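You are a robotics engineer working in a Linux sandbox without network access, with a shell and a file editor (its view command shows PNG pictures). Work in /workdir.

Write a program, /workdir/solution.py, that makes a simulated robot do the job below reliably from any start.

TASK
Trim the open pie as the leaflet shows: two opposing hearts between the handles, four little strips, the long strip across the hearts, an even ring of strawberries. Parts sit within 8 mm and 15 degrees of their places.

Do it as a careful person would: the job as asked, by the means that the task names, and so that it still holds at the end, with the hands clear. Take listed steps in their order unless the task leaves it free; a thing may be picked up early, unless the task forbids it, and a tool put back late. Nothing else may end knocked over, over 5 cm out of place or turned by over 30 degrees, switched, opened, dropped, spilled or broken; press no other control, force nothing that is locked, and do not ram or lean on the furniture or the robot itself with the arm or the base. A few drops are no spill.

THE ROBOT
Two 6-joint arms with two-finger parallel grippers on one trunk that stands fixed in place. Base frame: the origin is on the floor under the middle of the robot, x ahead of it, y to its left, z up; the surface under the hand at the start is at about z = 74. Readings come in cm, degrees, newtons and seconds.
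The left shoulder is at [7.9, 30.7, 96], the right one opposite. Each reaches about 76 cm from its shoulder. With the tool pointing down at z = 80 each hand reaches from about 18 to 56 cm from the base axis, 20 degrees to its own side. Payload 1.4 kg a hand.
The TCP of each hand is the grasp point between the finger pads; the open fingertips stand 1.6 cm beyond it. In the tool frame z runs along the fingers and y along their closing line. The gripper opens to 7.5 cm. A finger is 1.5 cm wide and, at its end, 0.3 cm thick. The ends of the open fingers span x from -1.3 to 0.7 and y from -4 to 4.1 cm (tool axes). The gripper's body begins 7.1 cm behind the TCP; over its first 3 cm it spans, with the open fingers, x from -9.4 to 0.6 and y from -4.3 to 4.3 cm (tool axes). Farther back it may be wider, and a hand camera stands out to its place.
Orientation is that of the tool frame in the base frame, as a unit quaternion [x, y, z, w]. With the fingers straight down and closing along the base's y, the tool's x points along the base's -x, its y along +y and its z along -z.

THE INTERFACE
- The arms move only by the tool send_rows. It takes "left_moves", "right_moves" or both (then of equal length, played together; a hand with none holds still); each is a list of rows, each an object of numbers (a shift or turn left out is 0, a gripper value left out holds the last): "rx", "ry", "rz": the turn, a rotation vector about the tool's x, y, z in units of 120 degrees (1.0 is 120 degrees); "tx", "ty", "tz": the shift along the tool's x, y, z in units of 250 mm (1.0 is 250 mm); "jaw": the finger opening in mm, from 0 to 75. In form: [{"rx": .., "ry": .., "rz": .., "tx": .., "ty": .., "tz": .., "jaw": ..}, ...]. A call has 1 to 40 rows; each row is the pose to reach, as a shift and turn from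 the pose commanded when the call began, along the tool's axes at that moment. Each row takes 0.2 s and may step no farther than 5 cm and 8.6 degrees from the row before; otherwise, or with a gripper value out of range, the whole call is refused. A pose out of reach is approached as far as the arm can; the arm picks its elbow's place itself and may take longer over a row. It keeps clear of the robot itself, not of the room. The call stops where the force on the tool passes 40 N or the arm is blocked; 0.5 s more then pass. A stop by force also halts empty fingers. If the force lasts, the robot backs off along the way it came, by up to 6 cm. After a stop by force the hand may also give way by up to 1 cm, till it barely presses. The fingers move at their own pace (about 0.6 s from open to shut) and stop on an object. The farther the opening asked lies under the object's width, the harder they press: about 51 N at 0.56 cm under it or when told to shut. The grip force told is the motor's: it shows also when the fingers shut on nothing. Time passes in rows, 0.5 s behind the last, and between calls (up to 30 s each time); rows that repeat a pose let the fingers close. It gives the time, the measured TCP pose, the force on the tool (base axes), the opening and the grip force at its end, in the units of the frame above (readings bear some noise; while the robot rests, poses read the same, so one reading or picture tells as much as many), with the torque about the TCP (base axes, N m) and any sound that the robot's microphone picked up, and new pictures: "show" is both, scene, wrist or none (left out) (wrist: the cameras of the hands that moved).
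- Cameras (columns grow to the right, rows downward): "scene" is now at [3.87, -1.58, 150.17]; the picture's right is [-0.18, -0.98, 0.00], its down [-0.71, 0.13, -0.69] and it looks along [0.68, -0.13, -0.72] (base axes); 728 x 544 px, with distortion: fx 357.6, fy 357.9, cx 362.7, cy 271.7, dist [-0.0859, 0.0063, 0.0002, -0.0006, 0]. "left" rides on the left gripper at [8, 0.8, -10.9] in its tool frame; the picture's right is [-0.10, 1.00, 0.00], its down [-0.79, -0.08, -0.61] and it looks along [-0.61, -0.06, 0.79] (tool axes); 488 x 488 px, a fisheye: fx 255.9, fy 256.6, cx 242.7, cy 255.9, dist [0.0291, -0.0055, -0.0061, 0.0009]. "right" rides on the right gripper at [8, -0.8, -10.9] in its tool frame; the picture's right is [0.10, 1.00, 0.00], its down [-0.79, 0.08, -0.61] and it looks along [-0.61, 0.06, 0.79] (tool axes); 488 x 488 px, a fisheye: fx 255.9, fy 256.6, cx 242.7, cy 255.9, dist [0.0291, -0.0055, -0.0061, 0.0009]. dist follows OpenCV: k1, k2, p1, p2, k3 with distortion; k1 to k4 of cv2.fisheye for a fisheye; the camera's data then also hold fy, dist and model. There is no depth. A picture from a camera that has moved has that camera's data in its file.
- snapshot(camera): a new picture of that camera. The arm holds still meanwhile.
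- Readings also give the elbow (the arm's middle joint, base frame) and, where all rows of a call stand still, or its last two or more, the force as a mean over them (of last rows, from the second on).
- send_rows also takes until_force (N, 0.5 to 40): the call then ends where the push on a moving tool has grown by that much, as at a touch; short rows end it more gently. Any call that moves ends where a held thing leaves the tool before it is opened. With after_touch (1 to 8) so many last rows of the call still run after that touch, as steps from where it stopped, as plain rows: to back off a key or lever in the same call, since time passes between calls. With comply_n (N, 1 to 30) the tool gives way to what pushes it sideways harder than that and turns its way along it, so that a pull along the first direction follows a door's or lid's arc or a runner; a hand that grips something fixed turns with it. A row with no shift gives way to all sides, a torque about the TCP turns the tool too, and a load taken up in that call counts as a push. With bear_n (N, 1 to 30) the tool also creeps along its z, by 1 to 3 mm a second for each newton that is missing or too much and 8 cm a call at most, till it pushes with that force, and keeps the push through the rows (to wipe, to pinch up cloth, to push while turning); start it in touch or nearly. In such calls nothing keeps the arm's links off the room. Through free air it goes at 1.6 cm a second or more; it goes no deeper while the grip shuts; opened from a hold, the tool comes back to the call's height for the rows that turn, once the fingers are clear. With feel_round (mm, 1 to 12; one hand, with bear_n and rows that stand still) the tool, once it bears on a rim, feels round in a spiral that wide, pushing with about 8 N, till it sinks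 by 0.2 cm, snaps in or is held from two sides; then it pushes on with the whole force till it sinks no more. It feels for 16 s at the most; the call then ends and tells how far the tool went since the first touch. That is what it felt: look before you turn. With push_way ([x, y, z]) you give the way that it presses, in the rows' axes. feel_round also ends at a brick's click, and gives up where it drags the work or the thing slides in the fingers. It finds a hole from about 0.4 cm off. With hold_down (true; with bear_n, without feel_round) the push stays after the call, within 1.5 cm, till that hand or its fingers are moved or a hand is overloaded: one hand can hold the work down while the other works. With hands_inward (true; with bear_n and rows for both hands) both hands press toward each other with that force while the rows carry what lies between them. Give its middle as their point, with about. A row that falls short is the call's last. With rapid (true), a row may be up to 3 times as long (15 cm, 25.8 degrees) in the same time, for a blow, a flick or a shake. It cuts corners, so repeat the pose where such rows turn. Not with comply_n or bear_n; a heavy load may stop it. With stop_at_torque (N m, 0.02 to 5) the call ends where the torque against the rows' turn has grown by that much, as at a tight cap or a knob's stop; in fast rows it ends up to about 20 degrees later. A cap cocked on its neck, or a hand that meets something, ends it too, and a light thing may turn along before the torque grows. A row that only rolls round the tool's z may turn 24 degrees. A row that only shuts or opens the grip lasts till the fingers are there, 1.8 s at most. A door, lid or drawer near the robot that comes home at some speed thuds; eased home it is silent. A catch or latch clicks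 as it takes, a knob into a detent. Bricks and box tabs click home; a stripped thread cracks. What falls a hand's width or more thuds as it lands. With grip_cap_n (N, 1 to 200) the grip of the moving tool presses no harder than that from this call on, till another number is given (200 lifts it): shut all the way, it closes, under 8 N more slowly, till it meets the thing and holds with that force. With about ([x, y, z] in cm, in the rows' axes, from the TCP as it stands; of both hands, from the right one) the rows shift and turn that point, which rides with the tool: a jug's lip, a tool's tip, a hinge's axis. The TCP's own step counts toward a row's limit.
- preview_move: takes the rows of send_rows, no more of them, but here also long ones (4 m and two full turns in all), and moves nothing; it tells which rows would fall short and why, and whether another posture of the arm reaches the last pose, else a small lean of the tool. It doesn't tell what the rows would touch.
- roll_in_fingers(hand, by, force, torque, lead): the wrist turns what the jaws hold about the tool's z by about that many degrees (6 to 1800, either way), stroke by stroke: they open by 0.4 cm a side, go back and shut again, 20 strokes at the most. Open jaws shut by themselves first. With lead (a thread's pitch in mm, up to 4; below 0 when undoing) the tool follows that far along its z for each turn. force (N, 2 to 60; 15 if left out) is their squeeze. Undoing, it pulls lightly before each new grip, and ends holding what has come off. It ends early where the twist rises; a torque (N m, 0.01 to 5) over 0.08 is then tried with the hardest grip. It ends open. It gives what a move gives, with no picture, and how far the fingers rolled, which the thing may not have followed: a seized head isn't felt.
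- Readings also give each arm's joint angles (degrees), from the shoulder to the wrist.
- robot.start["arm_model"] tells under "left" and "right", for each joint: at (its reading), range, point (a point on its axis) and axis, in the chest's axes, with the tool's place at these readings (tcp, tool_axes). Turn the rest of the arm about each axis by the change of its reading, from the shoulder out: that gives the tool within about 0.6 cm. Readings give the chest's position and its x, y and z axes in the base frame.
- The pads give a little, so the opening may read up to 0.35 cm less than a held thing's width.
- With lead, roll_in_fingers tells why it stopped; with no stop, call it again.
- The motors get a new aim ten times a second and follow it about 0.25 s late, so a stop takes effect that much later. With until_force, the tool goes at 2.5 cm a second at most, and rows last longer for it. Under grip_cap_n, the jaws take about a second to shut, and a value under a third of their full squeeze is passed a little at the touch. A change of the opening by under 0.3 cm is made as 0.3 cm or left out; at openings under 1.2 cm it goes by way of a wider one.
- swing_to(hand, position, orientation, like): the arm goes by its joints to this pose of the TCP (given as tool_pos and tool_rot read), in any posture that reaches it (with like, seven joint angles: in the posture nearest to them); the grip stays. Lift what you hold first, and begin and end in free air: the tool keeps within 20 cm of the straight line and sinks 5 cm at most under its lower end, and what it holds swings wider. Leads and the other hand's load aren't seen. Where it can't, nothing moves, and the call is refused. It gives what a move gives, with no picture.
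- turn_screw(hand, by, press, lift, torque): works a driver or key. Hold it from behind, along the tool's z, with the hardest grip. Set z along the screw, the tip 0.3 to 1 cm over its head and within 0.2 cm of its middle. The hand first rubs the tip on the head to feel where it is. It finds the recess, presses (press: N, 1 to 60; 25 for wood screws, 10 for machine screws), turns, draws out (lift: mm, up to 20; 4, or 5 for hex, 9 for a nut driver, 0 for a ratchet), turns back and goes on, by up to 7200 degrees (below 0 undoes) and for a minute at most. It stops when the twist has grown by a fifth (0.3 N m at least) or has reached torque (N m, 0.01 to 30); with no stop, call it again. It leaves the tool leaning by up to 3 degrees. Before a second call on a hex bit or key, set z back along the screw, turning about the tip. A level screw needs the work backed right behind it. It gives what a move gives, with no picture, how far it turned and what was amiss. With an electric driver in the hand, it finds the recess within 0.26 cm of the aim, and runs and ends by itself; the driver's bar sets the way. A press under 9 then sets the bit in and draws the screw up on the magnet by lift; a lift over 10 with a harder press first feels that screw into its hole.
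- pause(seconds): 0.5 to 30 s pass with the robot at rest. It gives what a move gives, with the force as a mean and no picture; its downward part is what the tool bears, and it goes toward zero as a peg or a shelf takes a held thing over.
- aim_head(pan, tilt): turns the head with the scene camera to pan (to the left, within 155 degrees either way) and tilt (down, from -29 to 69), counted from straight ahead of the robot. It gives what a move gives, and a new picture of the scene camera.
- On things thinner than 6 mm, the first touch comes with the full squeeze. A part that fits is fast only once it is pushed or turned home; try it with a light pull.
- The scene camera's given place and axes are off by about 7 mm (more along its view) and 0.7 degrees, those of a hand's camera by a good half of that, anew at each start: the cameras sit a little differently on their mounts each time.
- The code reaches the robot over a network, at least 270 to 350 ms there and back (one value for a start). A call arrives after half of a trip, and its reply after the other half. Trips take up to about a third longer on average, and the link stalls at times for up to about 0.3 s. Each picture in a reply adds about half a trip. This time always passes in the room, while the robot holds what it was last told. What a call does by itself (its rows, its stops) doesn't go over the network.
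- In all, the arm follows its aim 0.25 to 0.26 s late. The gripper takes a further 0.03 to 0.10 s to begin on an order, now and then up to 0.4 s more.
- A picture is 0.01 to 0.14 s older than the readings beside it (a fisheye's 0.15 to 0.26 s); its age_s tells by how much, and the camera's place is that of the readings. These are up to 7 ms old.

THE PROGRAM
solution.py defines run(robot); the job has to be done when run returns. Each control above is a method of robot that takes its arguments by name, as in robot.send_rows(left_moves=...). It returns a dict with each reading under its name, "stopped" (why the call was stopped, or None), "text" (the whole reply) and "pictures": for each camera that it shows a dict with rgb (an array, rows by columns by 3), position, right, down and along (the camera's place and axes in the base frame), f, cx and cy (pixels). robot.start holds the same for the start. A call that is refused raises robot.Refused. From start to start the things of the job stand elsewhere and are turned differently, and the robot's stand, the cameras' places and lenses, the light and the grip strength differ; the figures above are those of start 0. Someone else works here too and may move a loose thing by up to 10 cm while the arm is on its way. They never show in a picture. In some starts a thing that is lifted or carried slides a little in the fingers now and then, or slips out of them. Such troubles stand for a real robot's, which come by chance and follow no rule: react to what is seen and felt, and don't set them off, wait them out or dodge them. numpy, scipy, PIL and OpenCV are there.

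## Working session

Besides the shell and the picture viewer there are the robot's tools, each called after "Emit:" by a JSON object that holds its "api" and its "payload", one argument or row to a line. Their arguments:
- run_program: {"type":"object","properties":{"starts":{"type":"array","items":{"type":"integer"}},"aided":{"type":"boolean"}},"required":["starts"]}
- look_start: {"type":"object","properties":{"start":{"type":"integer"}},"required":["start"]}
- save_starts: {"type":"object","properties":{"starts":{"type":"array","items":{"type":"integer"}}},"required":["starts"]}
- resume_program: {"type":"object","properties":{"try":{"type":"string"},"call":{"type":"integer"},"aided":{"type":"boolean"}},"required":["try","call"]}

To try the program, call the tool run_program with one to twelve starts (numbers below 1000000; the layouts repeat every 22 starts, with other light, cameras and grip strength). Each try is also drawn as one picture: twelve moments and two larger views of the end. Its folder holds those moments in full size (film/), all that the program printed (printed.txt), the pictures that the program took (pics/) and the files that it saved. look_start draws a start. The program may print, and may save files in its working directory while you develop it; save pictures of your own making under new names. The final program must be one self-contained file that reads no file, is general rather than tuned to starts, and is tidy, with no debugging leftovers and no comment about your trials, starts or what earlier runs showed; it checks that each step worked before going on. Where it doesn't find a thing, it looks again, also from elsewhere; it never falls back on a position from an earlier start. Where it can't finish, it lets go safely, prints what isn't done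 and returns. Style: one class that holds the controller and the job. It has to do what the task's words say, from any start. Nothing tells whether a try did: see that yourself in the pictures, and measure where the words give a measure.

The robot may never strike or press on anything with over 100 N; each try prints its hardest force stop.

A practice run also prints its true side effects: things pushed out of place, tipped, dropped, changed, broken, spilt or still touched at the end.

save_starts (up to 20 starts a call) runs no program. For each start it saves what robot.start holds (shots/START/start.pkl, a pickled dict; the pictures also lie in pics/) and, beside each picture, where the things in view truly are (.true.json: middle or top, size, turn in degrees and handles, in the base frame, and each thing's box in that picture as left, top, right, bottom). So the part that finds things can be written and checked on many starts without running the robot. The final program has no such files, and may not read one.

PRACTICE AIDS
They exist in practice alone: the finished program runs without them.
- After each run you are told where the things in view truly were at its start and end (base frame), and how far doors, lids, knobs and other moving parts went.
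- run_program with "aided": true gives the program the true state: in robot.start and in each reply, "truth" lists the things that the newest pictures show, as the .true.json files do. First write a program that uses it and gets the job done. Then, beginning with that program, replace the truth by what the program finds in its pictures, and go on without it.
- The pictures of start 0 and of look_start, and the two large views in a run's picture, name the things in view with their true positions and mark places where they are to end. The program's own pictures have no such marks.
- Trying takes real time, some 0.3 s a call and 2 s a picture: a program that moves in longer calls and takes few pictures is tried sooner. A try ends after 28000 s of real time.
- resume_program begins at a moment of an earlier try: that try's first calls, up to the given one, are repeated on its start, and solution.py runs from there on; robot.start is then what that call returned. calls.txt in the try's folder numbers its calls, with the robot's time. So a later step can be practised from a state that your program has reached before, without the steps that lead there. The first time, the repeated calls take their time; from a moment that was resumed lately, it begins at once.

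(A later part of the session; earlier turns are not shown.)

```bash
cd /workdir && cat src/p3_move.py
```

```text
    # ---- Moving ----

    def call(self, control, **arguments):
        """Use one of the robot's controls, and keep its readings."""
        before = {hand: self.joints(hand)[0] for hand in HANDS}
        self.reading = getattr(self.robot, control)(**arguments)
        for hand, arm in self.arms.items():
            arm.lean = np.clip(arm.lean + (self.joints(hand)[0] - before[hand]) / BACKLASH, -1, 1)

    def swing(self, hand, q):
        """Go by the robot's own means. After that it is known which pose the next rows count from."""
        pose = shift(arm_base(hand)) @ forward(q)
        self.call("swing_to", hand=hand, position=pose[:3, 3].tolist(),
                  orientation=Rotation.from_matrix(pose[:3, :3]).as_quat().tolist())
        self.arms[hand].command, self.arms[hand].in_step = q, not self.reading["stopped"]

    def with_lead(self, hand, path, push):
        """What to ask of the joints so that they follow a path in spite of their friction and of a push
        that the tool is to exert. Also gives the way in which each joint moves last, if it clearly does."""
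        arm, steps = self.arms[hand], np.diff(path, axis=0)
        ways = np.sign(steps) * (abs(steps) > 0.002) * (np.ptp(path, axis=0) > 0.08)
        ways[0] = ways[1]
        levers = (forward(path[-1] + np.eye(6))[:, :3, 3] - forward(path[-1])[:3, 3]) * np.degrees(0.01)
        middle = arm.sag + levers @ push / STIFFNESS
        lead, last, asked = arm.command - path[0], np.zeros(6), []
        for q, way in zip(path[1:], ways):
            last = np.where(way == 0, last, way)
            wanted = np.where(last == 0, np.clip(lead, middle - arm.lag, middle + arm.lag), middle + last * arm.lag)
            lead = lead + np.clip(wanted - lead, -0.75, 0.75)
            asked.append(q + lead)
        return np.array(asked), last * (last * (path[-1] - path[len(path) // 2]) > 0.1)

    def send(self, paths, jaw=None, look=False, pace=1.0, pushes=None):
        """Lead the arms along paths of joint readings, easing in and out."""
        paths = {hand: np.vstack([self.joints(hand), path]) for hand, path in paths.items()}
        steps = np.array([unrigid(inverse(forward(path[:-1])) @ forward(path[1:])) for path in paths.values()])
        turns = np.array([abs(np.diff(path, axis=0)).max(1) for path in paths.values()])
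        effort = np.max([length(steps[..., :3]) / 2.8, length(steps[..., 3:]) / 5.8, turns / 8.0], (0, 1)) / pace
        run = np.r_[0, np.cumsum(effort + 1e-6)]
        legs = int(run[-1] / 20) + 1
        count = int(run[-1] / legs) + 3
        speed = np.r_[0, 0, np.minimum(np.minimum(np.arange(count), np.arange(count)[::-1]) + 1, 3), 0]
        for leg in range(legs):
            pictured = look and leg == legs - 1
            at = (leg + np.cumsum(np.r_[speed, [0] * pictured]) / speed.sum()) * run[-1] / legs
            moves, asked, ways = {}, {}, {}
            for hand, path in paths.items():
                part = np.transpose([np.interp(at, run, joint) for joint in path.T])
                asked[hand], ways[hand] = self.with_lead(hand, part, pushes[hand] if pushes else np.zeros(3))
                rows = unrigid(inverse(forward(self.arms[hand].command)) @ forward(asked[hand])) / ROW_UNITS
                grip = {} if jaw is None else {"jaw": 10.0 * jaw}
                moves[hand + "_moves"] = [dict(zip(ROW_KEYS, row.tolist()), **grip) for row in rows]
            self.call("send_rows", **moves, show="wrist" if pictured else "none")
            for hand in paths:
                self.note_arrival(hand, asked[hand][-1], ways[hand] * (pushes is None))
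            if self.mishap():
                raise Trouble(self.mishap())
        for hand in paths if look else ():
            self.study(self.make_view(hand, self.reading["pictures"][hand]))

    def mishap(self):
        return self.reading["stopped"] or "out of reach" in self.reading["text"] and "a pose was out of reach"

    def note_arrival(self, hand, asked, way):
        """Keep track of the commanded pose, and learn how far the joints trail it."""
        arm, q = self.arms[hand], self.joints(hand)
        arm.command, arm.parked = asked, False
        if self.mishap():
            arm.command, arm.in_step = q + arm.sag, False
        elif q[2] > 20:
            error = np.clip(asked - q - arm.sag - way * arm.lag, -0.4, 0.4) * (way != 0)
            arm.sag += 0.2 * error
            arm.lag = np.clip(arm.lag + 0.1 * error * way, 0.5 * FRICTION_LAG, 2.5 * FRICTION_LAG)

    def set_jaw(self, hand, opening, cap=200.0, rows=2):
        moves = {hand + "_moves": [{"jaw": 10.0 * min(opening, 7.5)}] * rows}
        self.call("send_rows", **moves, grip_cap_n=cap, show="none")
        self.note_arrival(hand, self.arms[hand].command, np.zeros(6))

    def grip_force(self, hand):
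        return self.reading[hand + "_grip_force"]

    def pinch_berry(self, hand, hold):
        """Take hold of a berry without denting it, then fix the opening so that the grip can't tighten.

        The fingers shut in steps of 0.3 cm, so the opening that they start from decides how hard they end.
        """
        for less in (0.0, 0.14, 0.07):
            if less:
                self.set_jaw(hand, hold.jaw + 0.3 - less)
            self.set_jaw(hand, 0.0, cap=2.0)
            if self.grip_force(hand) > 5.5:
                self.call("pause", seconds=0.5)
            if self.jaw(hand) < 0.5 * hold.width:
                break
            if self.grip_force(hand) > 1.9:
                self.set_jaw(hand, self.jaw(hand), rows=1)
                return True
        return False

    def pinch_pastry(self, hand, hold):
        """Even under a force cap the fingers can crush pastry, so they make one short step from just beside it."""
        for less in (0.0, 0.07, 0.14):
            aim = hold.width - min(0.3, 0.105 * hold.width) - less
            if less:
                self.set_jaw(hand, hold.jaw + 0.2)
            self.set_jaw(hand, aim + 0.44)
            self.set_jaw(hand, np.clip(aim, self.jaw(hand) - 0.5, self.jaw(hand) - 0.38), rows=1)
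            self.call("pause", seconds=0.7)
            if self.grip_force(hand) > 0.8:
                return True
        return False

    def line(self, hand, pose):
        """The joints' path for a straight move to a pose."""
        start, parts = self.tool_pose(hand), np.linspace(0, 1, 9)[1:, None]
        path = self.joints_for(hand, start @ rigid(parts * unrigid(inverse(start) @ pose)))
        swivel = path[-1, 0] - self.joints(hand)[0]
        path[:, 0] += parts[:, 0] * BACKLASH * (np.sign(swivel) - self.arms[hand].lean) * (abs(swivel) > 0.08)
        return np.clip(path, JOINT_LOW - 2, JOINT_HIGH + 2)

    def reach(self, hand, pose, **options):
        self.send({hand: self.line(hand, pose)}, pace=0.5, **options)

    def settle(self, hand, pose):
        """Go straight to a pose, and make up for what the joints fall short by."""
        for within in (0.18, 0.2, 0.25, 0.3):
            self.reach(hand, pose)
            miss = self.tool_pose(hand)[:3, 3] - pose[:3, 3]
            if length(miss) < within:
                break
        if length(miss / [0.6, 0.6, 1.0]) > 1:
            raise Trouble("the hand fell short of its aim")

    def come_down(self, hand, target, above):
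        """Stop just short of a pose until the hand's camera confirms the aim, then go down to it."""
        for _ in range(3):
            self.reach(hand, backed(target(), above), look=True)
            if length(self.tool_pose(hand)[:2, 3] - backed(target(), above)[:2, 3]) < 0.4:
                break
        self.settle(hand, target())

    def hover(self, hand, pose, **options):
        self.travel(hand, self.joints_for(hand, backed(pose, HOVER)), look=True, **options)

    def rise(self, hand, **options):
        self.reach(hand, backed(self.tool_pose(hand), HOVER), **options)

    def travel(self, hand, q, **options):
        """Go to other joint readings, in an arc that is high enough to clear what lies between."""
        arm = self.arms[hand]
        if not arm.in_step:
            self.swing(hand, self.joints(hand))
        points = np.vstack(hand_points(max(self.jaw(hand), options.get("jaw", 0.0))))
        if arm.held:
            points = np.vstack([points, apply(arm.held.seat, SHAPES[arm.held.thing.kind])])
        heights, parts = self.heights()[-1], np.linspace(0, 1, 25)[1:, None]
        straight = self.joints(hand) + parts * (np.clip(q, JOINT_LOW, JOINT_HIGH) - self.joints(hand))
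        arc = np.minimum(1.5 * np.sin(np.pi * parts), 1) * [0, -1, 0, 0, 0, 0]

        def risk(lift):
            room = clearance(apply(self.tool_pose(hand, straight + lift * arc), points), heights)
            return np.sum(np.maximum(2.0 - room, 0) ** 2) + 0.3 * lift

        self.send({hand: straight + min((0, 2, 4, 7, 10, 14, 19, 25), key=risk) * arc}, **options)

    def park(self, hands=HANDS):
        for hand in hands:
            arm, q = self.arms[hand], PARKED * [SIDE[hand], 1, 1, 1, 1, 1]
            if self.looks == 0:
                self.swing(hand, q)
            elif not arm.parked:
                self.travel(hand, q)
            arm.parked = True

    def make_way_for(self, hand):
        self.park(other for other in HANDS if other != hand)

    # ---- Looking about ----

    def survey(self, pan, tilt):
        self.park()
        self.call("aim_head", pan=pan, tilt=tilt)
        self.spread[self.head, self.head] += (0.15 * HEAD_SPREAD) ** 2
        view = self.make_view("scene", self.reading["pictures"]["scene"])
        self.study(view)
        return view

    def look_at(self, hand, spot, twist=0.0):
        """Take a close picture of a spot from a safe height."""
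        aside, tilt, distance = combinations([0, -20, 20, -45, 45], np.arange(-20, 55, 7), [10, 13, 16, 20, 25, 32, 40])
        heading = bearing(spot - arm_base(hand)) + twist + aside
        tools = shift(spot) @ hand_turn(heading, tilt) @ shift(np.c_[0 * tilt - 1.5, 0 * tilt, -distance])
        costs = self.awkwardness(hand, tools) + distance / 8 + abs(aside) / 40
        costs[clearance(apply(tools, np.vstack(hand_points(4.0))), np.maximum(self.heights()[-1], CRUST)) < 4] = np.inf
        if np.isfinite(costs.min()):
            self.make_way_for(hand)
            self.travel(hand, self.joints_for(hand, tools[np.argmin(costs)]), jaw=5.0, look=True)

    @staticmethod
    def reaches(spots):
        """How far out each arm has to reach for these spots."""
        return [length((spots - arm_base(hand))[..., :2]) for hand in HANDS]

    def nearer_hand(self, spot):
        return HANDS[np.argmin(self.reaches(spot))]

    def look_closely(self, things, twists=(0.0, 40.0)):
        for thing in [thing for thing in things if thing.origin is not None][:3]:
            for twist in twists:
                self.look_at(self.nearer_hand(self.position(thing)), self.position(thing), twist)

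    def missing(self):
        return [thing for thing in (self.pie, *self.parts) if thing.lost]

    def search(self):
        """Seek the lost things: where they were last, then from the head, then all over the table."""
        self.look_closely(self.missing(), twists=[0.0])
        for aim in HEAD_AIMS:
            if self.missing():
                self.survey(*aim)
        self.look_closely(self.missing(), twists=[45.0, -45.0])
        for y, x in zip(*combinations(np.arange(-70.0, 45.0, 22.0), [40.0, 62.0])):
            spot = np.array([x, y, BOARD])
            if self.missing() and self.table[cells(spot)]:
                self.look_at(self.nearer_hand(spot), spot)
        for thing in self.missing():
            thing.sought = True

    def keep_track(self):
        """Whatever has gone missing may now be in the way, so it is sought at once."""
        if not all(thing.sought for thing in self.missing()):
            self.search()

    def get_bearings(self):
        """Map the table, and let each hand's camera see the things from several sides to learn its errors."""
        self.park()
        self.call("aim_head", pan=HEAD_AIMS[0][0], tilt=HEAD_AIMS[0][1])
        view = self.make_view("scene", self.reading["pictures"]["scene"])
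        self.map_table(view)
        self.study(view)
        if self.pie.lost:
            self.search()
        if self.pie.lost:
            raise Trouble("the pie was not found")
        for hand in HANDS:
            spots = [self.position(self.pie) + [0, 0, FILLING - TABLE]]
            others = [self.position(part) for part in self.resting() if self.nearer_hand(self.position(part)) == hand]
            for twist in (0.0, 45.0, -45.0, 0.0, 30.0):
                self.look_at(hand, spots[-1], twist)
                spots.append(max(others + spots[:1], key=lambda spot: length(spot - np.array(spots)).min()))
        self.map_table(self.survey(*HEAD_AIMS[0]))
```

```bash
cd /workdir && cat src/p5_job.py
```

```text
    # ---- Handling the parts ----

    def pick(self, move):
        """Take a thing in the planned hold, steering by the hand's camera."""
        hand, thing, hold = move.hand, move.thing, move.hold

        def target():
            pose = max(alike(thing.kind, self.pose(thing)), key=lambda pose: np.sum(pose[:3, :3] * move.start[:3, :3]))
            change = unrigid(inverse(move.start) @ pose)
            if thing.lost or length(change[:3]) > 1.5 or length(change[3:]) > 20:
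                raise Trouble(f"a {thing.kind} is not where it was")
            return pose @ hold.tool

        def cost(jaw):
            return self.pose_costs(hand, target()[None], jaw, self.heights([thing]))[0]

        self.make_way_for(hand)
        jaw = hold.jaw + WIDER * (cost(hold.jaw + WIDER) < cost(hold.jaw) + 0.5)
        self.hover(hand, target(), jaw=jaw)
        if not np.isfinite(cost(jaw - 0.3)):
            raise Trouble(f"there is no room to take a {thing.kind} this way")
        self.come_down(hand, target, 2.5 if thing.kind == "berry" else 1.5)
        if not (self.pinch_berry if thing.kind == "berry" else self.pinch_pastry)(hand, hold):
            self.suppose(thing, self.pose(thing), [0.5, 0.5, 0.05, 0.3, 0.3, 10.0])
            thing.lost = True
            self.set_jaw(hand, jaw)
            raise Trouble(f"the fingers did not get a {thing.kind} properly")
        seat = rigid(unrigid(inverse(self.tool_pose(hand)) @ target()) * [1, 0, 1, 0, 1, 0]) @ inverse(hold.tool)
        squashed = apply(seat, SHAPES[thing.kind]) * [1, min(self.jaw(hand) / hold.width, 1), 1]
        self.arms[hand].held = Record(thing=thing, hold=hold, seat=seat, shape=apply(inverse(seat), squashed),
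                                      source=target() @ inverse(hold.tool))
        self.suppose(thing, seat, SEATED, hand)
        thing.place = None
        self.rise(hand, look=True)

    def check_grip(self, hand):
        held = self.arms[hand].held
        if self.grip_force(hand) < 0.45:
            self.let_go(hand, spread=(1.5, 30.0))
            held.thing.lost = True
            raise Trouble(f"a {held.thing.kind} slipped out of the fingers")

    def let_go(self, hand, spread=(0.3, 5.0)):
        held = self.arms[hand].held
        pose, self.arms[hand].held = self.pose(held.thing), None
        self.suppose_resting(held.thing, pose[:3, 3], self.yaw(held.thing, pose),
                             held.thing.kind == "berry" and pose[Z, Z] < 0.8, spread)
        self.set_jaw(hand, held.hold.jaw)

    def put(self, hand, goal):
        """Set the held thing down in a pose, steering by the hand's camera. A pose on the pie rides with it."""
        held, pie, on_pie = self.arms[hand].held, self.pose(self.pie), self.on_pie(goal[:3, 3])

        def target():
            self.check_grip(hand)
            wanted = self.pose(self.pie) @ inverse(pie) @ goal if on_pie else goal
            if on_pie and (self.pie.lost or length(wanted[:3, 3] - goal[:3, 3]) > 2.0):
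                raise Trouble("the pie is not where it was")
            if clearance(apply(wanted, 0.7 * SHAPES[held.thing.kind]), self.heights()[0]) < -0.2:
                raise Trouble(f"there is no room to put down a {held.thing.kind}")
            tool, seat = wanted @ held.hold.tool, self.local_pose(held.thing)
            if held.thing.kind != "berry":
                tool = turn(Z, -unrigid(tool @ seat @ inverse(wanted))[3 + Z]) @ tool
            return raised(shift(wanted[:3, 3] - (tool @ seat)[:3, 3]) @ tool, 0.05)

        self.hover(hand, target())
        self.come_down(hand, target, 1.2)
        self.let_go(hand)
        self.rise(hand, look=True)

    def put_away(self, hand):
        """Set the held thing down on the easiest free spot, or else where it came from."""
        held = self.arms[hand].held
        leans = (0.0, RIGHTING_LEAN, LYING_TILT) if held.thing.kind == "berry" else (0.0,)
        poses = np.vstack([self.free_spots(held.thing, lean).reshape(-1, 4, 4) for lean in leans] + [held.source[None]])
        costs = self.pose_costs(hand, poses @ held.hold.tool, held.hold.jaw, self.heights())
        costs += 0.02 * length(poses[:, :3, 3] - self.position(held.thing))
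        costs[-1] = 100.0
        self.put(hand, poses[np.argmin(costs)])

    def put_below(self, hand):
        """Set the held thing down on whatever is under it."""
        thing, tool = self.arms[hand].held.thing, self.tool_pose(hand)
        points = np.vstack([apply(tool, np.vstack(hand_points(self.jaw(hand)))), apply(self.pose(thing), SHAPES[thing.kind])])
        try:
            self.reach(hand, raised(tool, 0.2 - clearance(points, self.heights()[0])))
        finally:
            self.let_go(hand, spread=(1.5, 30.0))

    def recover(self, hand):
        """After trouble: get the hand up and empty."""
        for put_down in (self.put_away, self.put_away, self.put_below, None):
            try:
                if self.arms[hand].held:
                    self.check_grip(hand)
                tips = apply(self.tool_pose(hand), hand_points(self.jaw(hand))[0])
                if clearance(tips, self.heights()[0]) < HOVER / 2:
                    self.rise(hand, look=True)
                if not self.arms[hand].held:
                    return
                put_down(hand)
            except (Trouble, self.robot.Refused) as trouble:
                print("Trouble:", trouble)

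    def draw_nearer(self, move):
        """Slide a berry toward the robot under a light touch; the soft arm gives way by what it is sent too low."""
        hand, berry, start = move.hand, move.thing, self.position(move.thing)

        def target():
            if berry.lost or length(self.position(berry) - start) > 1.5:
                raise Trouble("a berry is not where it was")
            return shift(self.position(berry)) @ move.tool

        self.make_way_for(hand)
        self.hover(hand, target(), jaw=3.0)
        self.reach(hand, raised(target(), 2.0), look=True)
        self.reach(hand, raised(target(), 0.7), jaw=0.0)
        pressed = raised(target(), -1.8)
        self.reach(hand, pressed)
        self.suppose_resting(berry, start + 0.7 * move.way[:3, 3], self.yaw(berry), self.is_lying(berry))
        berry.lost = True
        self.send({hand: self.line(hand, move.way @ pressed)}, pace=0.2)
        self.reach(hand, raised(self.tool_pose(hand), 3.0))
        self.rise(hand, look=True, jaw=4.0)
        if berry.lost or length(self.position(berry) - start) < 1.0:
            raise Trouble("a berry did not come nearer")

    def carry_out(self, move):
        try:
            if move.hold is None:
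                self.draw_nearer(move)
            else:
                self.pick(move)
                self.put(move.hand, move.goal)
        except (Trouble, self.robot.Refused) as trouble:
            print("Trouble:", trouble)
            move.thing.setbacks += 1
            self.recover(move.hand)

    # ---- Sliding the pie ----

    def pie_frame(self):
        """The pie's pose with y along its handles and x away from the robot."""
        return max(self.pose(self.pie) @ turn(Z, np.array([90.0, 270.0])), key=lambda pose: pose[X, X])

    def hooks(self, distance):
        """Poses in the pie's frame in which the shut fingers stand behind the handles, to pull it that far."""
        frame, hooks = self.pie_frame(), {}
        maps = self.heights(without=[part for part in self.parts if not self.is_on_pie(part)])
        steepest = 54.0 if min(self.reaches(frame[:3, 3])) < 51 else 66.0
        inward, tilt, depth = combinations(np.arange(0.0, 50.0, 8.0), np.arange(38.0, steepest, 3.0), [0.7, 0.2])
        along = frame @ shift(np.linspace(0.0, 1.0, 5)[:, None, None] * [-distance - HOOK_GAP, 0, 0])
        body, boards = hand_points(0.0)[1], cv2.dilate(self.ground, disc(MARGINS[1] / CELL))
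        for hand in HANDS:
            tools = (shift([3.05 + HOOK_GAP, SIDE[hand] * 14.5, HANDLE - TABLE - 0.2])
                     @ hand_turn(-SIDE[hand] * inward, tilt) @ shift(np.c_[0 * depth - 0.7, 0 * depth, depth]))
            costs = sum(self.awkwardness(hand, raised(along[[0, -1]] @ tools, above)).sum(0) for above in (0.0, HOVER))
            room = np.minimum(clearance(apply(frame @ tools, body), maps[0]),
                              clearance(apply(along @ tools, body), boards).min(0) - 0.3)
            costs += np.where(room < -0.15, np.inf, (inward / 30) ** 2 - 6 * depth + np.maximum(tilt - 53, 0) / 2)
            if not np.isfinite(costs.min()):
                return None
            hooks[hand] = tools[np.argmin(costs)]
        return hooks

    def is_on_pie(self, part):
        return part.origin is not None and self.on_pie(self.position(part))

    def swept(self, distance, hooks):
        """The points that the pie, and the hands that pull it, pass through."""
        pie = [revolved([(0.0, 11.2), (1.6, 12.1), (3.2, 12.9)], 90), apply(turn(Z, 90), np.vstack(HANDLE_SHAPES))]
        hands = [apply(hook, np.vstack(hand_points(0.0))) for hook in hooks.values()]
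        along = self.pie_frame() @ shift(np.linspace(0.2, 1.0, 30)[:, None] * [-distance, 0, 0])
        return np.vstack([*apply(along, np.vstack(pie + hands)), apply(self.pie_frame(), np.vstack(hands))])

    def in_the_way(self, distance, hooks):
        swept = self.swept(distance, hooks)
        return [part for part in self.resting() if not part.lost and not self.is_on_pie(part)
                and clearance(swept, self.heights(only=[part])[1]) < 0.3]

    def slide_pie(self, distance):
        """Pull the pie toward the robot, with a finger behind each handle."""
        hooks = self.hooks(distance)
        for hand in HANDS:
            self.hover(hand, self.pie_frame() @ hooks[hand], jaw=3.0)
            self.set_jaw(hand, 0.0)
        if self.pie.lost or self.in_the_way(distance, hooks):
            raise Trouble("the pie's way is not clear")
        for hand in HANDS:
            self.come_down(hand, lambda: self.pie_frame() @ hooks[hand], 3.0)
        frame, before = self.pie_frame(), self.pose(self.pie)
        try:
            self.drag(frame, hooks, distance + HOOK_GAP)
        finally:
            done = max(-self.hook_shifts(frame, hooks)[:, X].mean() - HOOK_GAP, 0.0)
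            self.suppose(self.pie, shift(-done * frame[:3, X]) @ before, [1.0, 1.0, 0.02, 0.02, 0.02, 5.0])
            self.take_along(before)
            for clear in ([0.0, 0.0, 0.0], HOOK_GAP * frame[:3, X], [0.0, 0.0, HOVER]):
                self.send({hand: self.line(hand, shift(clear) @ self.tool_pose(hand)) for hand in HANDS}, pace=0.5)
        for hand in HANDS:
            self.reach(hand, raised(self.tool_pose(hand), 3.0), jaw=4.0, look=True)

    def hook_shifts(self, frame, hooks):
        return np.array([(inverse(frame) @ self.tool_pose(hand) - hooks[hand])[:3, 3] for hand in HANDS])

    def drag(self, frame, hooks, distance):
        """Pull in short steps, each with just the force that it takes. A finger that rides up bears down."""
        forces, got, rise, step, stalls = np.zeros(2), np.zeros(2), np.zeros(2), HOOK_GAP, 0
        while got.mean() < distance - 0.5 and stalls < 3 and rise.max() < 1.8:
            aims = np.minimum(0.7 * got + 0.3 * got.mean() + step, distance)
            pushes = -np.c_[forces, np.zeros(2), 2.0 * np.maximum(rise - 0.5, 0)] @ frame[:3, :3].T
            self.send({hand: self.line(hand, frame @ shift([-aim, 0, 0]) @ hooks[hand]) for hand, aim in zip(HANDS, aims)},
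                      pace=0.25, pushes=dict(zip(HANDS, pushes)))
            before, (got, _, rise) = got, self.hook_shifts(frame, hooks).T * [[-1], [1], [1]]
            progress = np.mean(got - before)
            stalls = (stalls + 1) * (progress < 0.3 and forces.max() == PULL_FORCE)
            forces = np.clip(forces + np.clip(3.0 * (aims - got), -1.5, 2.0), 0.0, PULL_FORCE)
            step = np.clip(2.0 * progress, 0.8, 2.0)

    def pull_needed(self):
        """How far the pie should come so that both hands can work all over it, as far as the boards allow."""
        frame = self.pie_frame()
        boards = cv2.dilate(self.ground, disc(1.2 / CELL))
        for distance in np.arange(28.0):
            middle, further = apply(frame, np.array([[-distance, 0, 0], [-distance - 1, 0, 0]]))
            front = further[:2] + circle(11.0, 72)[20:53]
            if max(self.reaches(middle)) < 52 or further[X] < 41 or boards[cells(front)].max() > TABLE + 0.1:
                break
        return next((pull for pull in (distance, min(distance, 5.0)) if pull > 3 and self.hooks(pull)), 0.0)

    def fetch_pie(self):
        """Bring the pie within easy reach, after clearing its way."""
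        for _ in range(16):
            self.keep_track()
            distance = 0.0 if self.pie.lost else self.pull_needed()
            if not distance:
                break
            hooks, lane = self.hooks(distance), np.zeros(MAP_SHAPE, np.uint8)
            draw(lane, self.swept(distance, hooks), 1)
            self.reserved, blockers = lane > 0, self.in_the_way(distance, hooks)
            try:
                if blockers:
                    move = self.move_aside(blockers)
                    if move is None:
                        break
                    self.carry_out(move)
                else:
                    self.slide_pie(distance)
            except (Trouble, self.robot.Refused) as trouble:
                print("Trouble:", trouble)
                for hand in HANDS:
                    self.recover(hand)
        self.reserved[:] = False

    # ---- The job ----

    def goals(self, index):
        """The poses that are right for a place of the design."""
        kind, along, across, yaw = DESIGN[index]
        pie = self.pose(self.pie)
        floor = FILLING + PASTRY_THICKNESS * (kind == "long strip")
        return alike(kind, resting_pose(kind, (pie @ [along, across, 0, 1])[:2], floor, bearing(pie[:3, X]) + yaw))

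    def miss(self, part, index):
        """How far a part is from a place: in cm, and in degrees."""
        errors = unrigid(inverse(self.goals(index)) @ self.pose(part))
        return length(errors[0, :3]), (90.0 * self.is_lying(part) if part.kind == "berry" else length(errors[:, 3:]).min())

    def open_places(self):
        """Match the parts that lie right with their places, and give the places that are left, in their order."""
        for part in self.resting():
            slack, part.place = 1.0 + 0.4 * (part.place is not None or part.setbacks > 2), None
            for index in (index for index, (kind, *_) in enumerate(DESIGN) if kind == part.kind and not part.lost):
                distance, angle = self.miss(part, index)
                if distance < 0.45 * slack and angle < 8.0 * slack:
                    part.place = index
        places = set(range(len(DESIGN))) - {part.place for part in self.parts}
        kinds = [kind for kind, *_ in DESIGN]
        return sorted(places, key=lambda index: (kinds.index(kinds[index]), -self.goals(index)[0, X, 3]))

    def next_move(self, places):
        """The move that best serves the first of the open places, or another of its kind."""
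        kind = DESIGN[places[0]][0]
        loose = [part for part in self.resting() if part.place is None and not part.lost]
        parts = [part for part in loose if part.kind == kind]
        strays = [part for part in loose if self.is_on_pie(part)]
        if any(part.kind != kind for part in strays):
            return self.move_aside(strays)
        parts = strays or parts
        far = [part for part in parts if kind == "berry" and min(self.reaches(self.position(part))) > FAR]
        standing = [part for part in parts if not self.is_lying(part) and part not in far]
        places = [index for index in places if DESIGN[index][0] == kind]
        if strays:
            places.sort(key=lambda index: self.miss(strays[0], index)[0])
        for leans in ([0.0], [-10.0, 10.0]) if kind.endswith("strip") else ([0.0],):
            for index in places[:3] if standing else ():
                goals = (self.goals(index)[:, None] @ turn(X, np.array(leans))).reshape(-1, 4, 4)
                move = self.best_move(standing, lambda part: raised(goals, leans[-1] / 100))
                if move:
                    return move
        lying = [part for part in parts if self.is_lying(part)]
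        move = self.best_move(lying, lambda part: self.free_spots(part, RIGHTING_LEAN)[:, 0])
        for berry in () if move else far:
            if berry.setbacks % 4 < 3 and not self.is_lying(berry):
                move = move or self.plan_stroke(berry)
        if move is None:
            neighbours = [other for other in loose if other not in parts
                          and any(length(self.position(other) - self.position(part)) < 8 for part in parts)]
            move = self.move_aside([part for part in parts + neighbours if part.setbacks < 8])
            for berry in far:
                move = move or berry.setbacks < 8 and self.plan_stroke(berry)
            if move:
                move.thing.setbacks += 1
        return move

    def trim(self):
        """Fill the open places one by one, until a last look finds them all filled."""
        checked, searches = False, 0
        for _ in range(70):
            self.keep_track()
            places = self.open_places()
            move = self.next_move(places) if places and not self.pie.lost else None
            if move:
                self.carry_out(move)
                checked = False
            elif not places and not checked:
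                self.inspect()
                checked = True
            elif places and searches < 4:
                kind = DESIGN[places[0]][0]
                self.look_closely([part for part in self.resting() if part.kind == kind and part.place is None])
                self.search()
                searches += 1
            else:
                break

    def inspect(self):
        middle = self.position(self.pie) + [0, 0, FILLING - TABLE]
        for twist in (-30.0, 30.0):
            self.look_at(self.nearer_hand(middle), middle, twist)

    def run(self):
        try:
            self.get_bearings()
            self.fetch_pie()
            self.trim()
        except (Trouble, self.robot.Refused) as trouble:
            print("Trouble:", trouble)
        for hand in HANDS:
            self.recover(hand)
        self.park()
        left = range(len(DESIGN)) if self.pie.origin is None else self.open_places()
        print("Not done: " + ", ".join(DESIGN[index][0] for index in left) if left else "The pie is trimmed.")


def run(robot):
    PieTrimmer(robot).run()
```

```bash
cd /workdir && cat dev/xdepth.py && echo ------- && cat dev/g3.py && echo ------- && cat dev/g4.py && echo ---- && cat dev/devlog.py && echo ---- && cat dev/build.py
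```

```text
class Dev(Dev):
    def G(self, hand, rows, cap=200):
        t = self.reading['t']
        self.call('send_rows', **{hand + '_moves': [{'jaw': 10.0 * j} for j in rows]}, show='none', grip_cap_n=cap)
        self.note_arrival(hand, self.arms[hand].command, np.zeros(6))
        return [self.reading['t'] - t, self.jaw(hand), self.grip_force(hand), bool(self.reading['stopped'])]

    def P(self, hand, s=0.7):
        self.call('pause', seconds=s)
        return [self.jaw(hand), self.grip_force(hand)]

    def trials(self, hand, w, i):
        for d in (0.06, 0.11, 0.16, 0.21, 0.26, 0.31):
            for rep in range(4):
                short = rep % 2
                a = self.G(hand, [w + 0.68])
                if short:
                    a = self.G(hand, [w - d + 0.32])
                b = self.G(hand, [w - d])
                self.data.append([i, w, d, short] + a + b + self.P(hand))

    def fetch_pie(self):
        global LIMIT
        self.data = []
        K = lambda k: [p for p in self.resting() if p.kind == k]
        for i, (thing, w) in enumerate(zip(K('long strip') + K('little strip') + K('heart'), (1.1, 1.4, 3.6, 1.4, 3.6, 4.23, 4.23))):
            holds = [h for h in holds_for(thing.kind, False) if h.width == w]
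            if not holds:
                continue
            starts, maps = alike(thing.kind, self.pose(thing)), self.heights([thing])
            hand = self.nearer_hand(self.position(thing))
            costs = self.hold_costs(hand, holds, starts, maps)
            k, s = np.unravel_index(np.argmin(costs), costs.shape)
            if not np.isfinite(costs[k, s]):
                continue
            hold, start = holds[k], starts[s]
            target = lambda: max(alike(thing.kind, self.pose(thing)), key=lambda pose: np.sum(pose[:3, :3] * start[:3, :3])) @ hold.tool
            try:
                self.make_way_for(hand)
                self.hover(hand, target(), jaw=hold.jaw + 0.4)
                self.come_down(hand, target, 1.5)
                self.say('PART', i, self.name(thing), self.position(thing))
                self.trials(hand, w, i)
                self.G(hand, [w + 1.0])
                self.rise(hand, look=True)
            except Trouble as e:
                print('Trouble', e)
                self.recover(hand)
            np.save('grip.npy', np.array(self.data, float))
        raise Trouble('stop')


def run(robot):
    import contextlib
    with open('log.txt', 'w') as f, contextlib.redirect_stdout(f):
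        Dev(robot).run()
-------
import numpy as np,glob,sys
for w in map(float,sys.argv[2:]):
  for f in sorted(glob.glob('runs/%s_*/grip.npy'%sys.argv[1])):
    A=np.load(f)
    for i in np.unique(A[A[:,1]==w,0]):
        B=A[A[:,0]==i]; s=''
        for k,r in enumerate(B):
            aim=r[1]-r[2]
            s+=(' |' if k and B[k-1,2]!=r[2] else '')+' '+('(%+d/%d)'%(round((r[9]-aim)*100),round(r[10]*10)) if abs(r[9]-r[12])>.05 else '')+'%+d/%d'%(round((r[12]-aim)*100),round((r[13]+r[10])*5 if abs(r[9]-r[12])<=.05 else r[13]*10))+'!'*int(r[11])
        print(w,f.split('start')[1][:2].strip('/'),s)
-------
import pickle,sys,numpy as np
np.set_printoptions(precision=2,suppress=True,linewidth=200)
C=pickle.load(open('/workdir/runs/%s/calls.pkl'%sys.argv[1],'rb')); h=sys.argv[5]
for c in C[int(sys.argv[2]):int(sys.argv[3]):int(sys.argv[4])]:
    r=c['r']; print(c['n'],c['control'][:4],np.array(r[h+'_tool_pos']),np.array(r[h+'_ft_force']),r[h+'_gripper_width'],r[h+'_grip_force'])
----


import pickle, time, traceback, os
LIMIT, SEARCHES = 2200, 8
np.set_printoptions(precision=2, suppress=True, linewidth=200)
NAME = {'thick pastry heart': 'heart', 'little pastry strip': 'little strip', 'long pastry strip': 'long strip', 'hulled strawberry': 'berry', 'open strawberry pie': 'pie'}


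def plain(x):
    if isinstance(x, Record):
        return {'__rec__': id(x), **{k: plain(v) for k, v in x.__dict__.items()}}
    if isinstance(x, dict):
        return {k: plain(v) for k, v in x.items()}
    if isinstance(x, list):
        return [plain(v) for v in x]
    return x


class Dev(PieTrimmer):
    n = 0
    stage = ''
    maps = None

    def say(self, *a):
        print('%3d %5.1f' % (self.n, self.reading['t']), *a, flush=True)

    def name(self, t):
        return 'pie' if t is self.pie else '%s%d' % (t.kind.replace(' ', '_'), self.parts.index(t))

    def call(self, control, **a):
        self.n += 1
        if self.reading['t'] > LIMIT:
            raise TimeoutError('dev time limit')
        super().call(control, **a)
        self.calls = getattr(self, 'calls', [])
        self.calls.append(dict(n=self.n, control=control, stage=self.stage, cmd={h: self.arms[h].command.copy() for h in HANDS}, hands=[h for h in HANDS if h + '_moves' in a],
                               r={k: v for k, v in self.reading.items() if k != 'pictures'}))
        if self.reading['stopped']:
            self.say('STOPPED', self.reading['stopped'])

    def dump(self, name):
        d = {k: v for k, v in self.__dict__.items() if k not in ('robot', 'calls', 'ground', 'table', 'clutter', 'reserved', 'maps')}
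        d['reading'] = dict(self.reading, pictures={c: {k: v for k, v in p.items() if k != 'rgb'} for c, p in self.reading['pictures'].items()})
        d['maps'] = [cv2.imencode('.png', m.astype(np.uint8))[1] for m in (self.ground > 74.1, self.table, self.clutter, self.reserved)]
        pickle.dump(plain(d), open(name, 'wb'))

    def study(self, view):
        self.dump('s%03d_%s.pkl' % (self.n, view.camera))
        before = [t.lost for t in (self.pie, *self.parts)]
        cam = self.camera_pose(view)
        t0 = time.process_time()
        super().study(view)
        now = self.camera_pose(view)
        ch = [('-' if t.lost else '+') + self.name(t) for t, b in zip((self.pie, *self.parts), before) if t.lost != b]
        held = view.camera != 'scene' and self.arms[view.camera].held
        self.say('   look', view.camera, self.stage, '%.1fs' % (time.process_time() - t0), 'cam', unrigid(inverse(cam) @ now), 'seen', sum(t.seen == self.looks for t in self.parts), 'pie' * (self.pie.seen == self.looks), *ch,
                 *(('held', held.thing.seen == self.looks, self.state[held.thing.slots]) if held else ()))

    def truth_of(self, t):
        T = [x for x in self.reading.get('truth') or [] if NAME.get(x['name']) == t.kind]
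        if T:
            x = min(T, key=lambda x: length(self.position(t)[:2] - x['centre'][:2]))
            return 'true %s yaw %s tilt %s' % (x['centre'], x['yaw'], x['tilt'])
        return ''

    def reach(self, hand, pose, **o):
        super().reach(hand, pose, **o)
        if VERBOSE:
            self.say('      reach err', self.tool_pose(hand)[:3, 3] - pose[:3, 3], unrigid(inverse(pose) @ self.tool_pose(hand))[3:], 'F', self.reading[hand + '_ft_force'])

    def settle(self, hand, pose):
        super().settle(hand, pose)
        self.say('     settled', self.tool_pose(hand)[:3, 3] - pose[:3, 3])

    def set_jaw(self, hand, jaw, **o):
        b = self.jaw(hand)
        super().set_jaw(hand, jaw, **o)
        self.grips = getattr(self, 'grips', []) + ['%d>%d/%d' % (b * 100 + .5, self.jaw(hand) * 100 + .5, self.grip_force(hand) * 10 + .5)]

    def pinch_berry(self, *a):
        self.grips = []
        ok = super().pinch_berry(*a)
        self.say('     grip', ok, *self.grips)
        return ok

    def pinch_pastry(self, hand, *a):
        self.grips = []
        ok = super().pinch_pastry(hand, *a)
        self.say('     grip', ok, *self.grips, self.jaw(hand), self.grip_force(hand))
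        return ok

    def pick(self, m):
        tool = m.start @ m.hold.tool
        tilt = lambda p: np.degrees(np.arccos(-p[2, 2]))
        self.say('PICK', self.name(m.thing), m.hand, 'cost %.1f' % m.cost, 'at', m.start[:3, 3], 'lying' * int(m.start[2, 2] < .8), 'to', m.goal[:3, 3], 'tilt %.0f/%.0f' % (tilt(tool), tilt(m.goal @ m.hold.tool)), 'slant %.2f' % tool[2, 1], 'w %.2f' % m.hold.width, 'jaw %.1f' % m.hold.jaw, 'q', self.joints_for(m.hand, tool).round())
        self.stage = 'pick'
        super().pick(m)

    def draw_nearer(self, m):
        self.say('RAKE', self.name(m.thing), self.position(m.thing), 'r %.1f' % min(self.reaches(self.position(m.thing))), 'lying' * int(self.is_lying(m.thing)), m.way[:3, 3])
        self.stage = 'rake'
        super().draw_nearer(m)
        self.say('RAKED', self.position(m.thing), 'r %.1f' % min(self.reaches(self.position(m.thing))), 'lying' * int(self.is_lying(m.thing)))

    def put(self, hand, goal):
        t = self.arms[hand].held.thing
        self.stage = 'put'
        super().put(hand, goal)
        i = min((i for i, d in enumerate(DESIGN) if d[0] == t.kind), key=lambda i: self.miss(t, i)[0])
        self.say('PUT', self.name(t), 'seen' if t.seen == self.looks else 'LOST' if t.lost else 'UNSEEN', self.position(t), 'yaw %.0f' % self.yaw(t), 'lying' * int(self.is_lying(t)), 'off', self.position(t) - goal[:3, 3], 'miss %d %.2f %.0f' % (i, *self.miss(t, i)) if self.is_on_pie(t) else '', self.truth_of(t))
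        self.stage = ''

    def slide_pie(self, d):
        self.say('SLIDE', d, self.position(self.pie), self.yaw(self.pie))
        self.stage = 'slide'
        super().slide_pie(d)
        self.stage = ''
        self.say('SLID', self.position(self.pie), self.yaw(self.pie), self.pie.lost, self.truth_of(self.pie))

    def send(self, paths, **o):
        super().send(paths, **o)
        if o.get('pushes'):
            self.say('      loaded', *[(self.tool_pose(h)[:3, 3], (self.arms[h].command - self.joints(h)).round(1), o['pushes'][h].round(1)) for h in paths])

    def search(self):
        self.say('SEARCH', *[self.name(t) for t in self.missing()])
        self.searches = getattr(self, 'searches', 0) + 1
        if self.searches > SEARCHES:
            raise TimeoutError('dev search limit')
        super().search()

    def world(self):
        for t in (self.pie, *self.parts):
            self.say('  ', self.name(t), 'LOST' * t.lost, *((self.position(t), 'yaw %.0f' % self.yaw(t), 'lying' * int(self.is_lying(t)), t.place, '%.2f %.0f' % self.miss(t, t.place) if t.place is not None else '') if t.origin is not None else ()))

    def get_bearings(self):
        super().get_bearings()
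        self.world()
        self.dump('world.pkl')
        if STOP == 'bearings':
            raise Trouble('stop')

    def fetch_pie(self):
        super().fetch_pie()
        if STOP == 'fetch':
            raise Trouble('stop')

    def run(self):
        t0 = time.time()
        try:
            super().run()
        except Exception:
            print(traceback.format_exc())
        self.world()
        self.dump('end.pkl')
        pickle.dump(self.calls, open('calls.pkl', 'wb'))
        print('real %.0f s, cpu %.0f s' % (time.time() - t0, time.process_time()))


def run(robot):
    import contextlib, sys
    with open('log.txt', 'w') as f, contextlib.redirect_stdout(f):
        Dev(robot).run()
    L = open('log.txt').read().splitlines()
    print('\n'.join(x[:110] for x in L if x.startswith(('Trouble', 'Not done', 'The pie', 'real', 'Traceback')))[-900:])
----
import sys,glob
core=''.join(open(f).read() for f in sorted(glob.glob('/workdir/src/p?_*.py')))
mode=sys.argv[1] if len(sys.argv)>1 else 'dev'
if mode!='final':
    core+='\nVERBOSE, STOP = %r, %r\n'%('v' in sys.argv[2:],mode)+open('/workdir/dev/devlog.py').read()
if mode.startswith('x'):
    core+=open('/workdir/dev/%s.py'%mode).read()
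compile(core,'solution.py','exec')
open('/workdir/solution.py','w').write(core); print(mode,len(core.splitlines()),'lines')
```

```bash
cd /workdir && cat src/p4_plan.py && ls tmp/ runs | head -100
```

```text
    # ---- Planning ----

    def heights(self, without=(), only=None):
        """Maps of how high things stand, each grown by one of the MARGINS."""
        heights = np.where(self.clutter, np.float32(CLUTTER), self.ground) if only is None else 0 * self.ground
        if only is None and self.pie.origin is not None:
            pie = self.pose(self.pie)
            for shape, top in ((HANDLE_SHAPES[0], HANDLE), (HANDLE_SHAPES[1], HANDLE), (SHAPES["pie"], CRUST),
                               (revolved([(0.0, 11.4)], 48), CRUST - 0.4), (revolved([(0.0, 11.0)], 48), FILLING)):
                draw(heights, apply(pie, shape), top)
        parts = [part for part in (self.resting() if only is None else only) if part not in without and not part.lost]
        for points in sorted((apply(self.pose(part), SHAPES[part.kind]) for part in parts), key=lambda p: p[:, Z].max()):
            draw(heights, points, points[:, Z].max())
        return [cv2.dilate(heights, disc(margin / CELL)) for margin in MARGINS]

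    def awkwardness(self, hand, tools):
        """A cost for each tool pose, from the joints' nearness to their ends; infinite if out of reach."""
        q = self.joints_for(hand, tools)
        room = np.minimum(q - JOINT_LOW, JOINT_HIGH - q)
        room[..., 2] = np.minimum(room[..., 2], q[..., 2] + self.arm_errors(hand, self.state)[1][2] - STRAIGHTEST - 0.1)
        tilt = np.degrees(np.arccos(np.clip(-tools[..., Z, Z], -1, 1)))
        costs = 1.5 * np.sum(np.maximum(1 - room / JOINT_COMFORT, 0) ** 2, -1) + (tilt / 45) ** 2 + (q[..., 5] / 180) ** 2
        platform = length(np.maximum(apply(tools, HAND_CORNERS)[..., ::2] - PLATFORM_EDGE, 0)).min(-1) - PLATFORM_ROOM
        return np.where(np.minimum(room.min(-1), platform) > 0, costs + np.maximum(1 - platform / 3, 0), np.inf)

    def pose_costs(self, hand, tools, jaw, maps):
        """How hard it is for the hand to come down to each of these poses; infinite where it can't."""
        costs = self.awkwardness(hand, tools)
        able = np.isfinite(costs)
        if able.any():
            ends, body = (apply(tools[able], points) for points in hand_points(jaw))
            blocked = (clearance(ends, maps[0]) < -0.1) | (clearance(body, maps[2]) < 0.25)
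            tight = (0.7 * (clearance(ends, maps[1]) < -0.1) + 0.2 * (clearance(ends, maps[2]) < -0.1)
                     + np.maximum(1.5 - clearance(body, maps[2]), 0))
            above = np.minimum(self.awkwardness(hand, backed(tools[able], HOVER)),
                               self.awkwardness(hand, backed(tools[able], HOVER / 2)) + 2.0)
            costs[able] = np.where(blocked, np.inf, np.maximum(costs[able], above) + tight)
        return costs

    def hold_costs(self, hand, holds, poses, maps):
        """The cost of each hold for each of a thing's poses."""
        return np.array([hold.cost + self.pose_costs(hand, poses @ hold.tool, hold.jaw, maps) for hold in holds])

    def free_spots(self, thing, lean):
        """Poses in which a thing could be put down for a while: by spot, by turn, and all those alike."""
        taken = self.heights(without=[thing])[0] > BOARD + 0.1
        edges = cv2.morphologyEx(self.ground, cv2.MORPH_GRADIENT, disc(1)) > 0
        room = CELL * ndimage.distance_transform_edt(self.table & ~taken & ~self.reserved)
        level = CELL * ndimage.distance_transform_edt(~edges)
        size = length(SHAPES[thing.kind][:, :2]).max()
        spots = np.c_[tuple(combinations(np.arange(31.0, 62.0, 3.5), np.arange(-58.0, 45.0, 3.5)))]
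        spots = spots[(room[cells(spots)] > size + 2.8) & (level[cells(spots)] > size + 1.0)]
        spots = spots[np.argsort(length(spots - self.position(thing)[:2]))][::len(spots) // 60 + 1]
        yaws = np.arange(0, 360 if lean else SYMMETRY[thing.kind], 15.0)
        poses = np.array([resting_pose(thing.kind, spot, self.ground[cells(spot)], yaws, lean) for spot in spots])
        poses = poses.reshape(-1, 4, 4)
        return poses[:, None] if lean else alike(thing.kind, poses)

    def plan(self, thing, goals, relay=False, holds=None):
        """The best move that brings a thing to one of the goals or, with relay, to a spot on the way there."""
        lying = self.is_lying(thing)
        holds, maps = holds or holds_for(thing.kind, lying), self.heights(without=[thing])
        starts, ends = alike(thing.kind, self.pose(thing)), goals[None]
        take = {hand: self.hold_costs(hand, holds, starts, maps) for hand in HANDS}
        if not goals.size or not np.isfinite(list(take.values())).any():
            return None
        if relay:
            ends = self.free_spots(thing, LYING_TILT * lying)
        put = {hand: np.full((len(holds),) + ends.shape[:2], np.inf) for hand in HANDS}
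        onward = np.full(len(ends), np.inf if relay else 0.0)
        for hand in HANDS if ends.size else ():
            finish = self.hold_costs(hand, holds, goals, maps).min(1) if relay else np.full(len(holds), np.inf)
            useful = np.flatnonzero(np.isfinite(np.minimum(take[hand].min(1), finish)))
            if len(useful):
                put[hand][useful] = self.hold_costs(hand, [holds[k] for k in useful], ends, maps)
            onward = np.minimum(onward, (put[hand].min(2) + finish[:, None]).min(0) + RELAY_COST)
        outlying = np.min(self.reaches(ends[..., :3, 3]), 0) - 46.0
        carry = 0.015 * length(ends[..., :3, 3] - self.position(thing)) + 0.06 * np.maximum(outlying, 0)
        variety = min(thing.setbacks, 3) * np.random.default_rng(thing.setbacks).random(len(holds))
        best = None
        for hand in HANDS if ends.size else ():
            costs = (take[hand].min(1) + variety)[:, None, None] + put[hand] + onward[:, None] + carry
            k, end, like = np.unravel_index(np.argmin(costs), costs.shape)
            if np.isfinite(costs[k, end, like]) and (best is None or costs[k, end, like] + thing.setbacks < best.cost):
                best = Record(thing=thing, hand=hand, hold=holds[k], start=starts[np.argmin(take[hand][k])],
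                              goal=ends[end, like], cost=costs[k, end, like] + thing.setbacks)
        return best

    def best_move(self, things, goals_of):
        """The easiest move that brings one of the things to its goals, or nearer to them."""
        moves = [self.plan(thing, goals_of(thing)) for thing in things]
        cheapest = min((move.cost for move in moves if move), default=np.inf)
        for thing in sorted(things, key=lambda thing: thing.setbacks) if cheapest > RELAY_COST + 2 else ():
            moves.append(self.plan(thing, goals_of(thing), relay=True))
            if moves[-1]:
                break
        return min(filter(None, moves), key=lambda move: move.cost, default=None)

    def plan_stroke(self, berry):
        """The best way to draw a far berry nearer, with the side of the shut fingers laid on its top."""
        spot, points = self.position(berry), apply(self.pose(berry), SHAPES["berry"])
        hand, top = self.nearer_hand(spot), points[points[:, Z] > points[:, Z].max() - 0.05].mean(0)
        aside, tilt, side, beyond, stroke = combinations(np.arange(-30, 31, 5), [66, 69, 72], [-1, 1],
                                                         [0.7, 1.2, 2.0], [2.5, 5.0])
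        heading, maps = bearing(spot - arm_base(hand)) + aside, self.heights(without=[berry])
        tools = (shift(top) @ hand_turn(heading, tilt, 90.0 * side)
                 @ shift(np.c_[0 * side + 0.1, side * (0.3 + 0.26 * beyond), beyond - 1.6]))
        ways = shift(-stroke[:, None] * turn(Z, heading)[:, :3, X])
        costs = np.maximum(*(self.pose_costs(hand, poses, 0.0, maps) for poses in (tools, ways @ tools)))
        costs[clearance(apply(ways, points), maps[0]) < -0.3] = np.inf
        costs += abs(aside) / 20 - beyond - stroke / 2
        best = np.argmin(costs)
        if np.isfinite(costs[best]):
            return Record(thing=berry, hand=hand, hold=None, tool=shift(-spot) @ tools[best], way=ways[best])
        return None

    def move_aside(self, things):
        """The easiest move that takes one of the things to a free spot; for a berry any hold will do."""
        for thing in sorted(things, key=lambda thing: (thing.setbacks, self.position(thing)[X])):
            spots = self.free_spots(thing, LYING_TILT * self.is_lying(thing)).reshape(-1, 4, 4)
            move = self.plan(thing, spots)
            if move is None and thing.kind == "berry":
                holds = rough_holds(self.is_lying(thing))
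                costs = self.hold_costs(self.nearer_hand(self.position(thing)), holds,
                                        alike("berry", self.pose(thing)), self.heights(without=[thing]))
                move = self.plan(thing, spots, holds=[holds[k] for k in np.argsort(costs.min(1))[:20]])
            if move:
                return move
        return None
runs:
002_start1
004_start8
005_start8
006_start8
007_start8
008_start0
009_start0
010_start13
011_start20
011_start8
011_start9
012_start0
013_start0
014_start1
014_start2
015_start0
015_start3
016_start0
016_start1
016_start3
016_start5
017_start0
017_start1
017_start3
017_start5
018_start0
018_start1
018_start2
018_start3
018_start4
018_start6
019_start0
019_start1
019_start2
019_start3
019_start4
019_start6
019_start7
019_start9
020_start0
020_start1
020_start2
020_start3
020_start4
020_start6
020_start7
020_start9
021_start0
021_start1
021_start2
021_start3
021_start4
021_start6
021_start7
021_start9
022_start0
022_start1
022_start2
022_start3
022_start4
022_start6
022_start7
022_start9
023_start0
023_start1
023_start10
023_start11
023_start2
023_start3
023_start4
023_start5
023_start6
023_start7
023_start8
023_start9
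024_start0
024_start1
024_start2
024_start3
024_start4
024_start5
025_start0
025_start10
025_start11
025_start12
025_start16
025_start31
025_start38
025_start4
025_start5
025_start6
025_start7
025_start9
026_start0
026_start1
026_start10
026_start11
026_start13
026_start14
```

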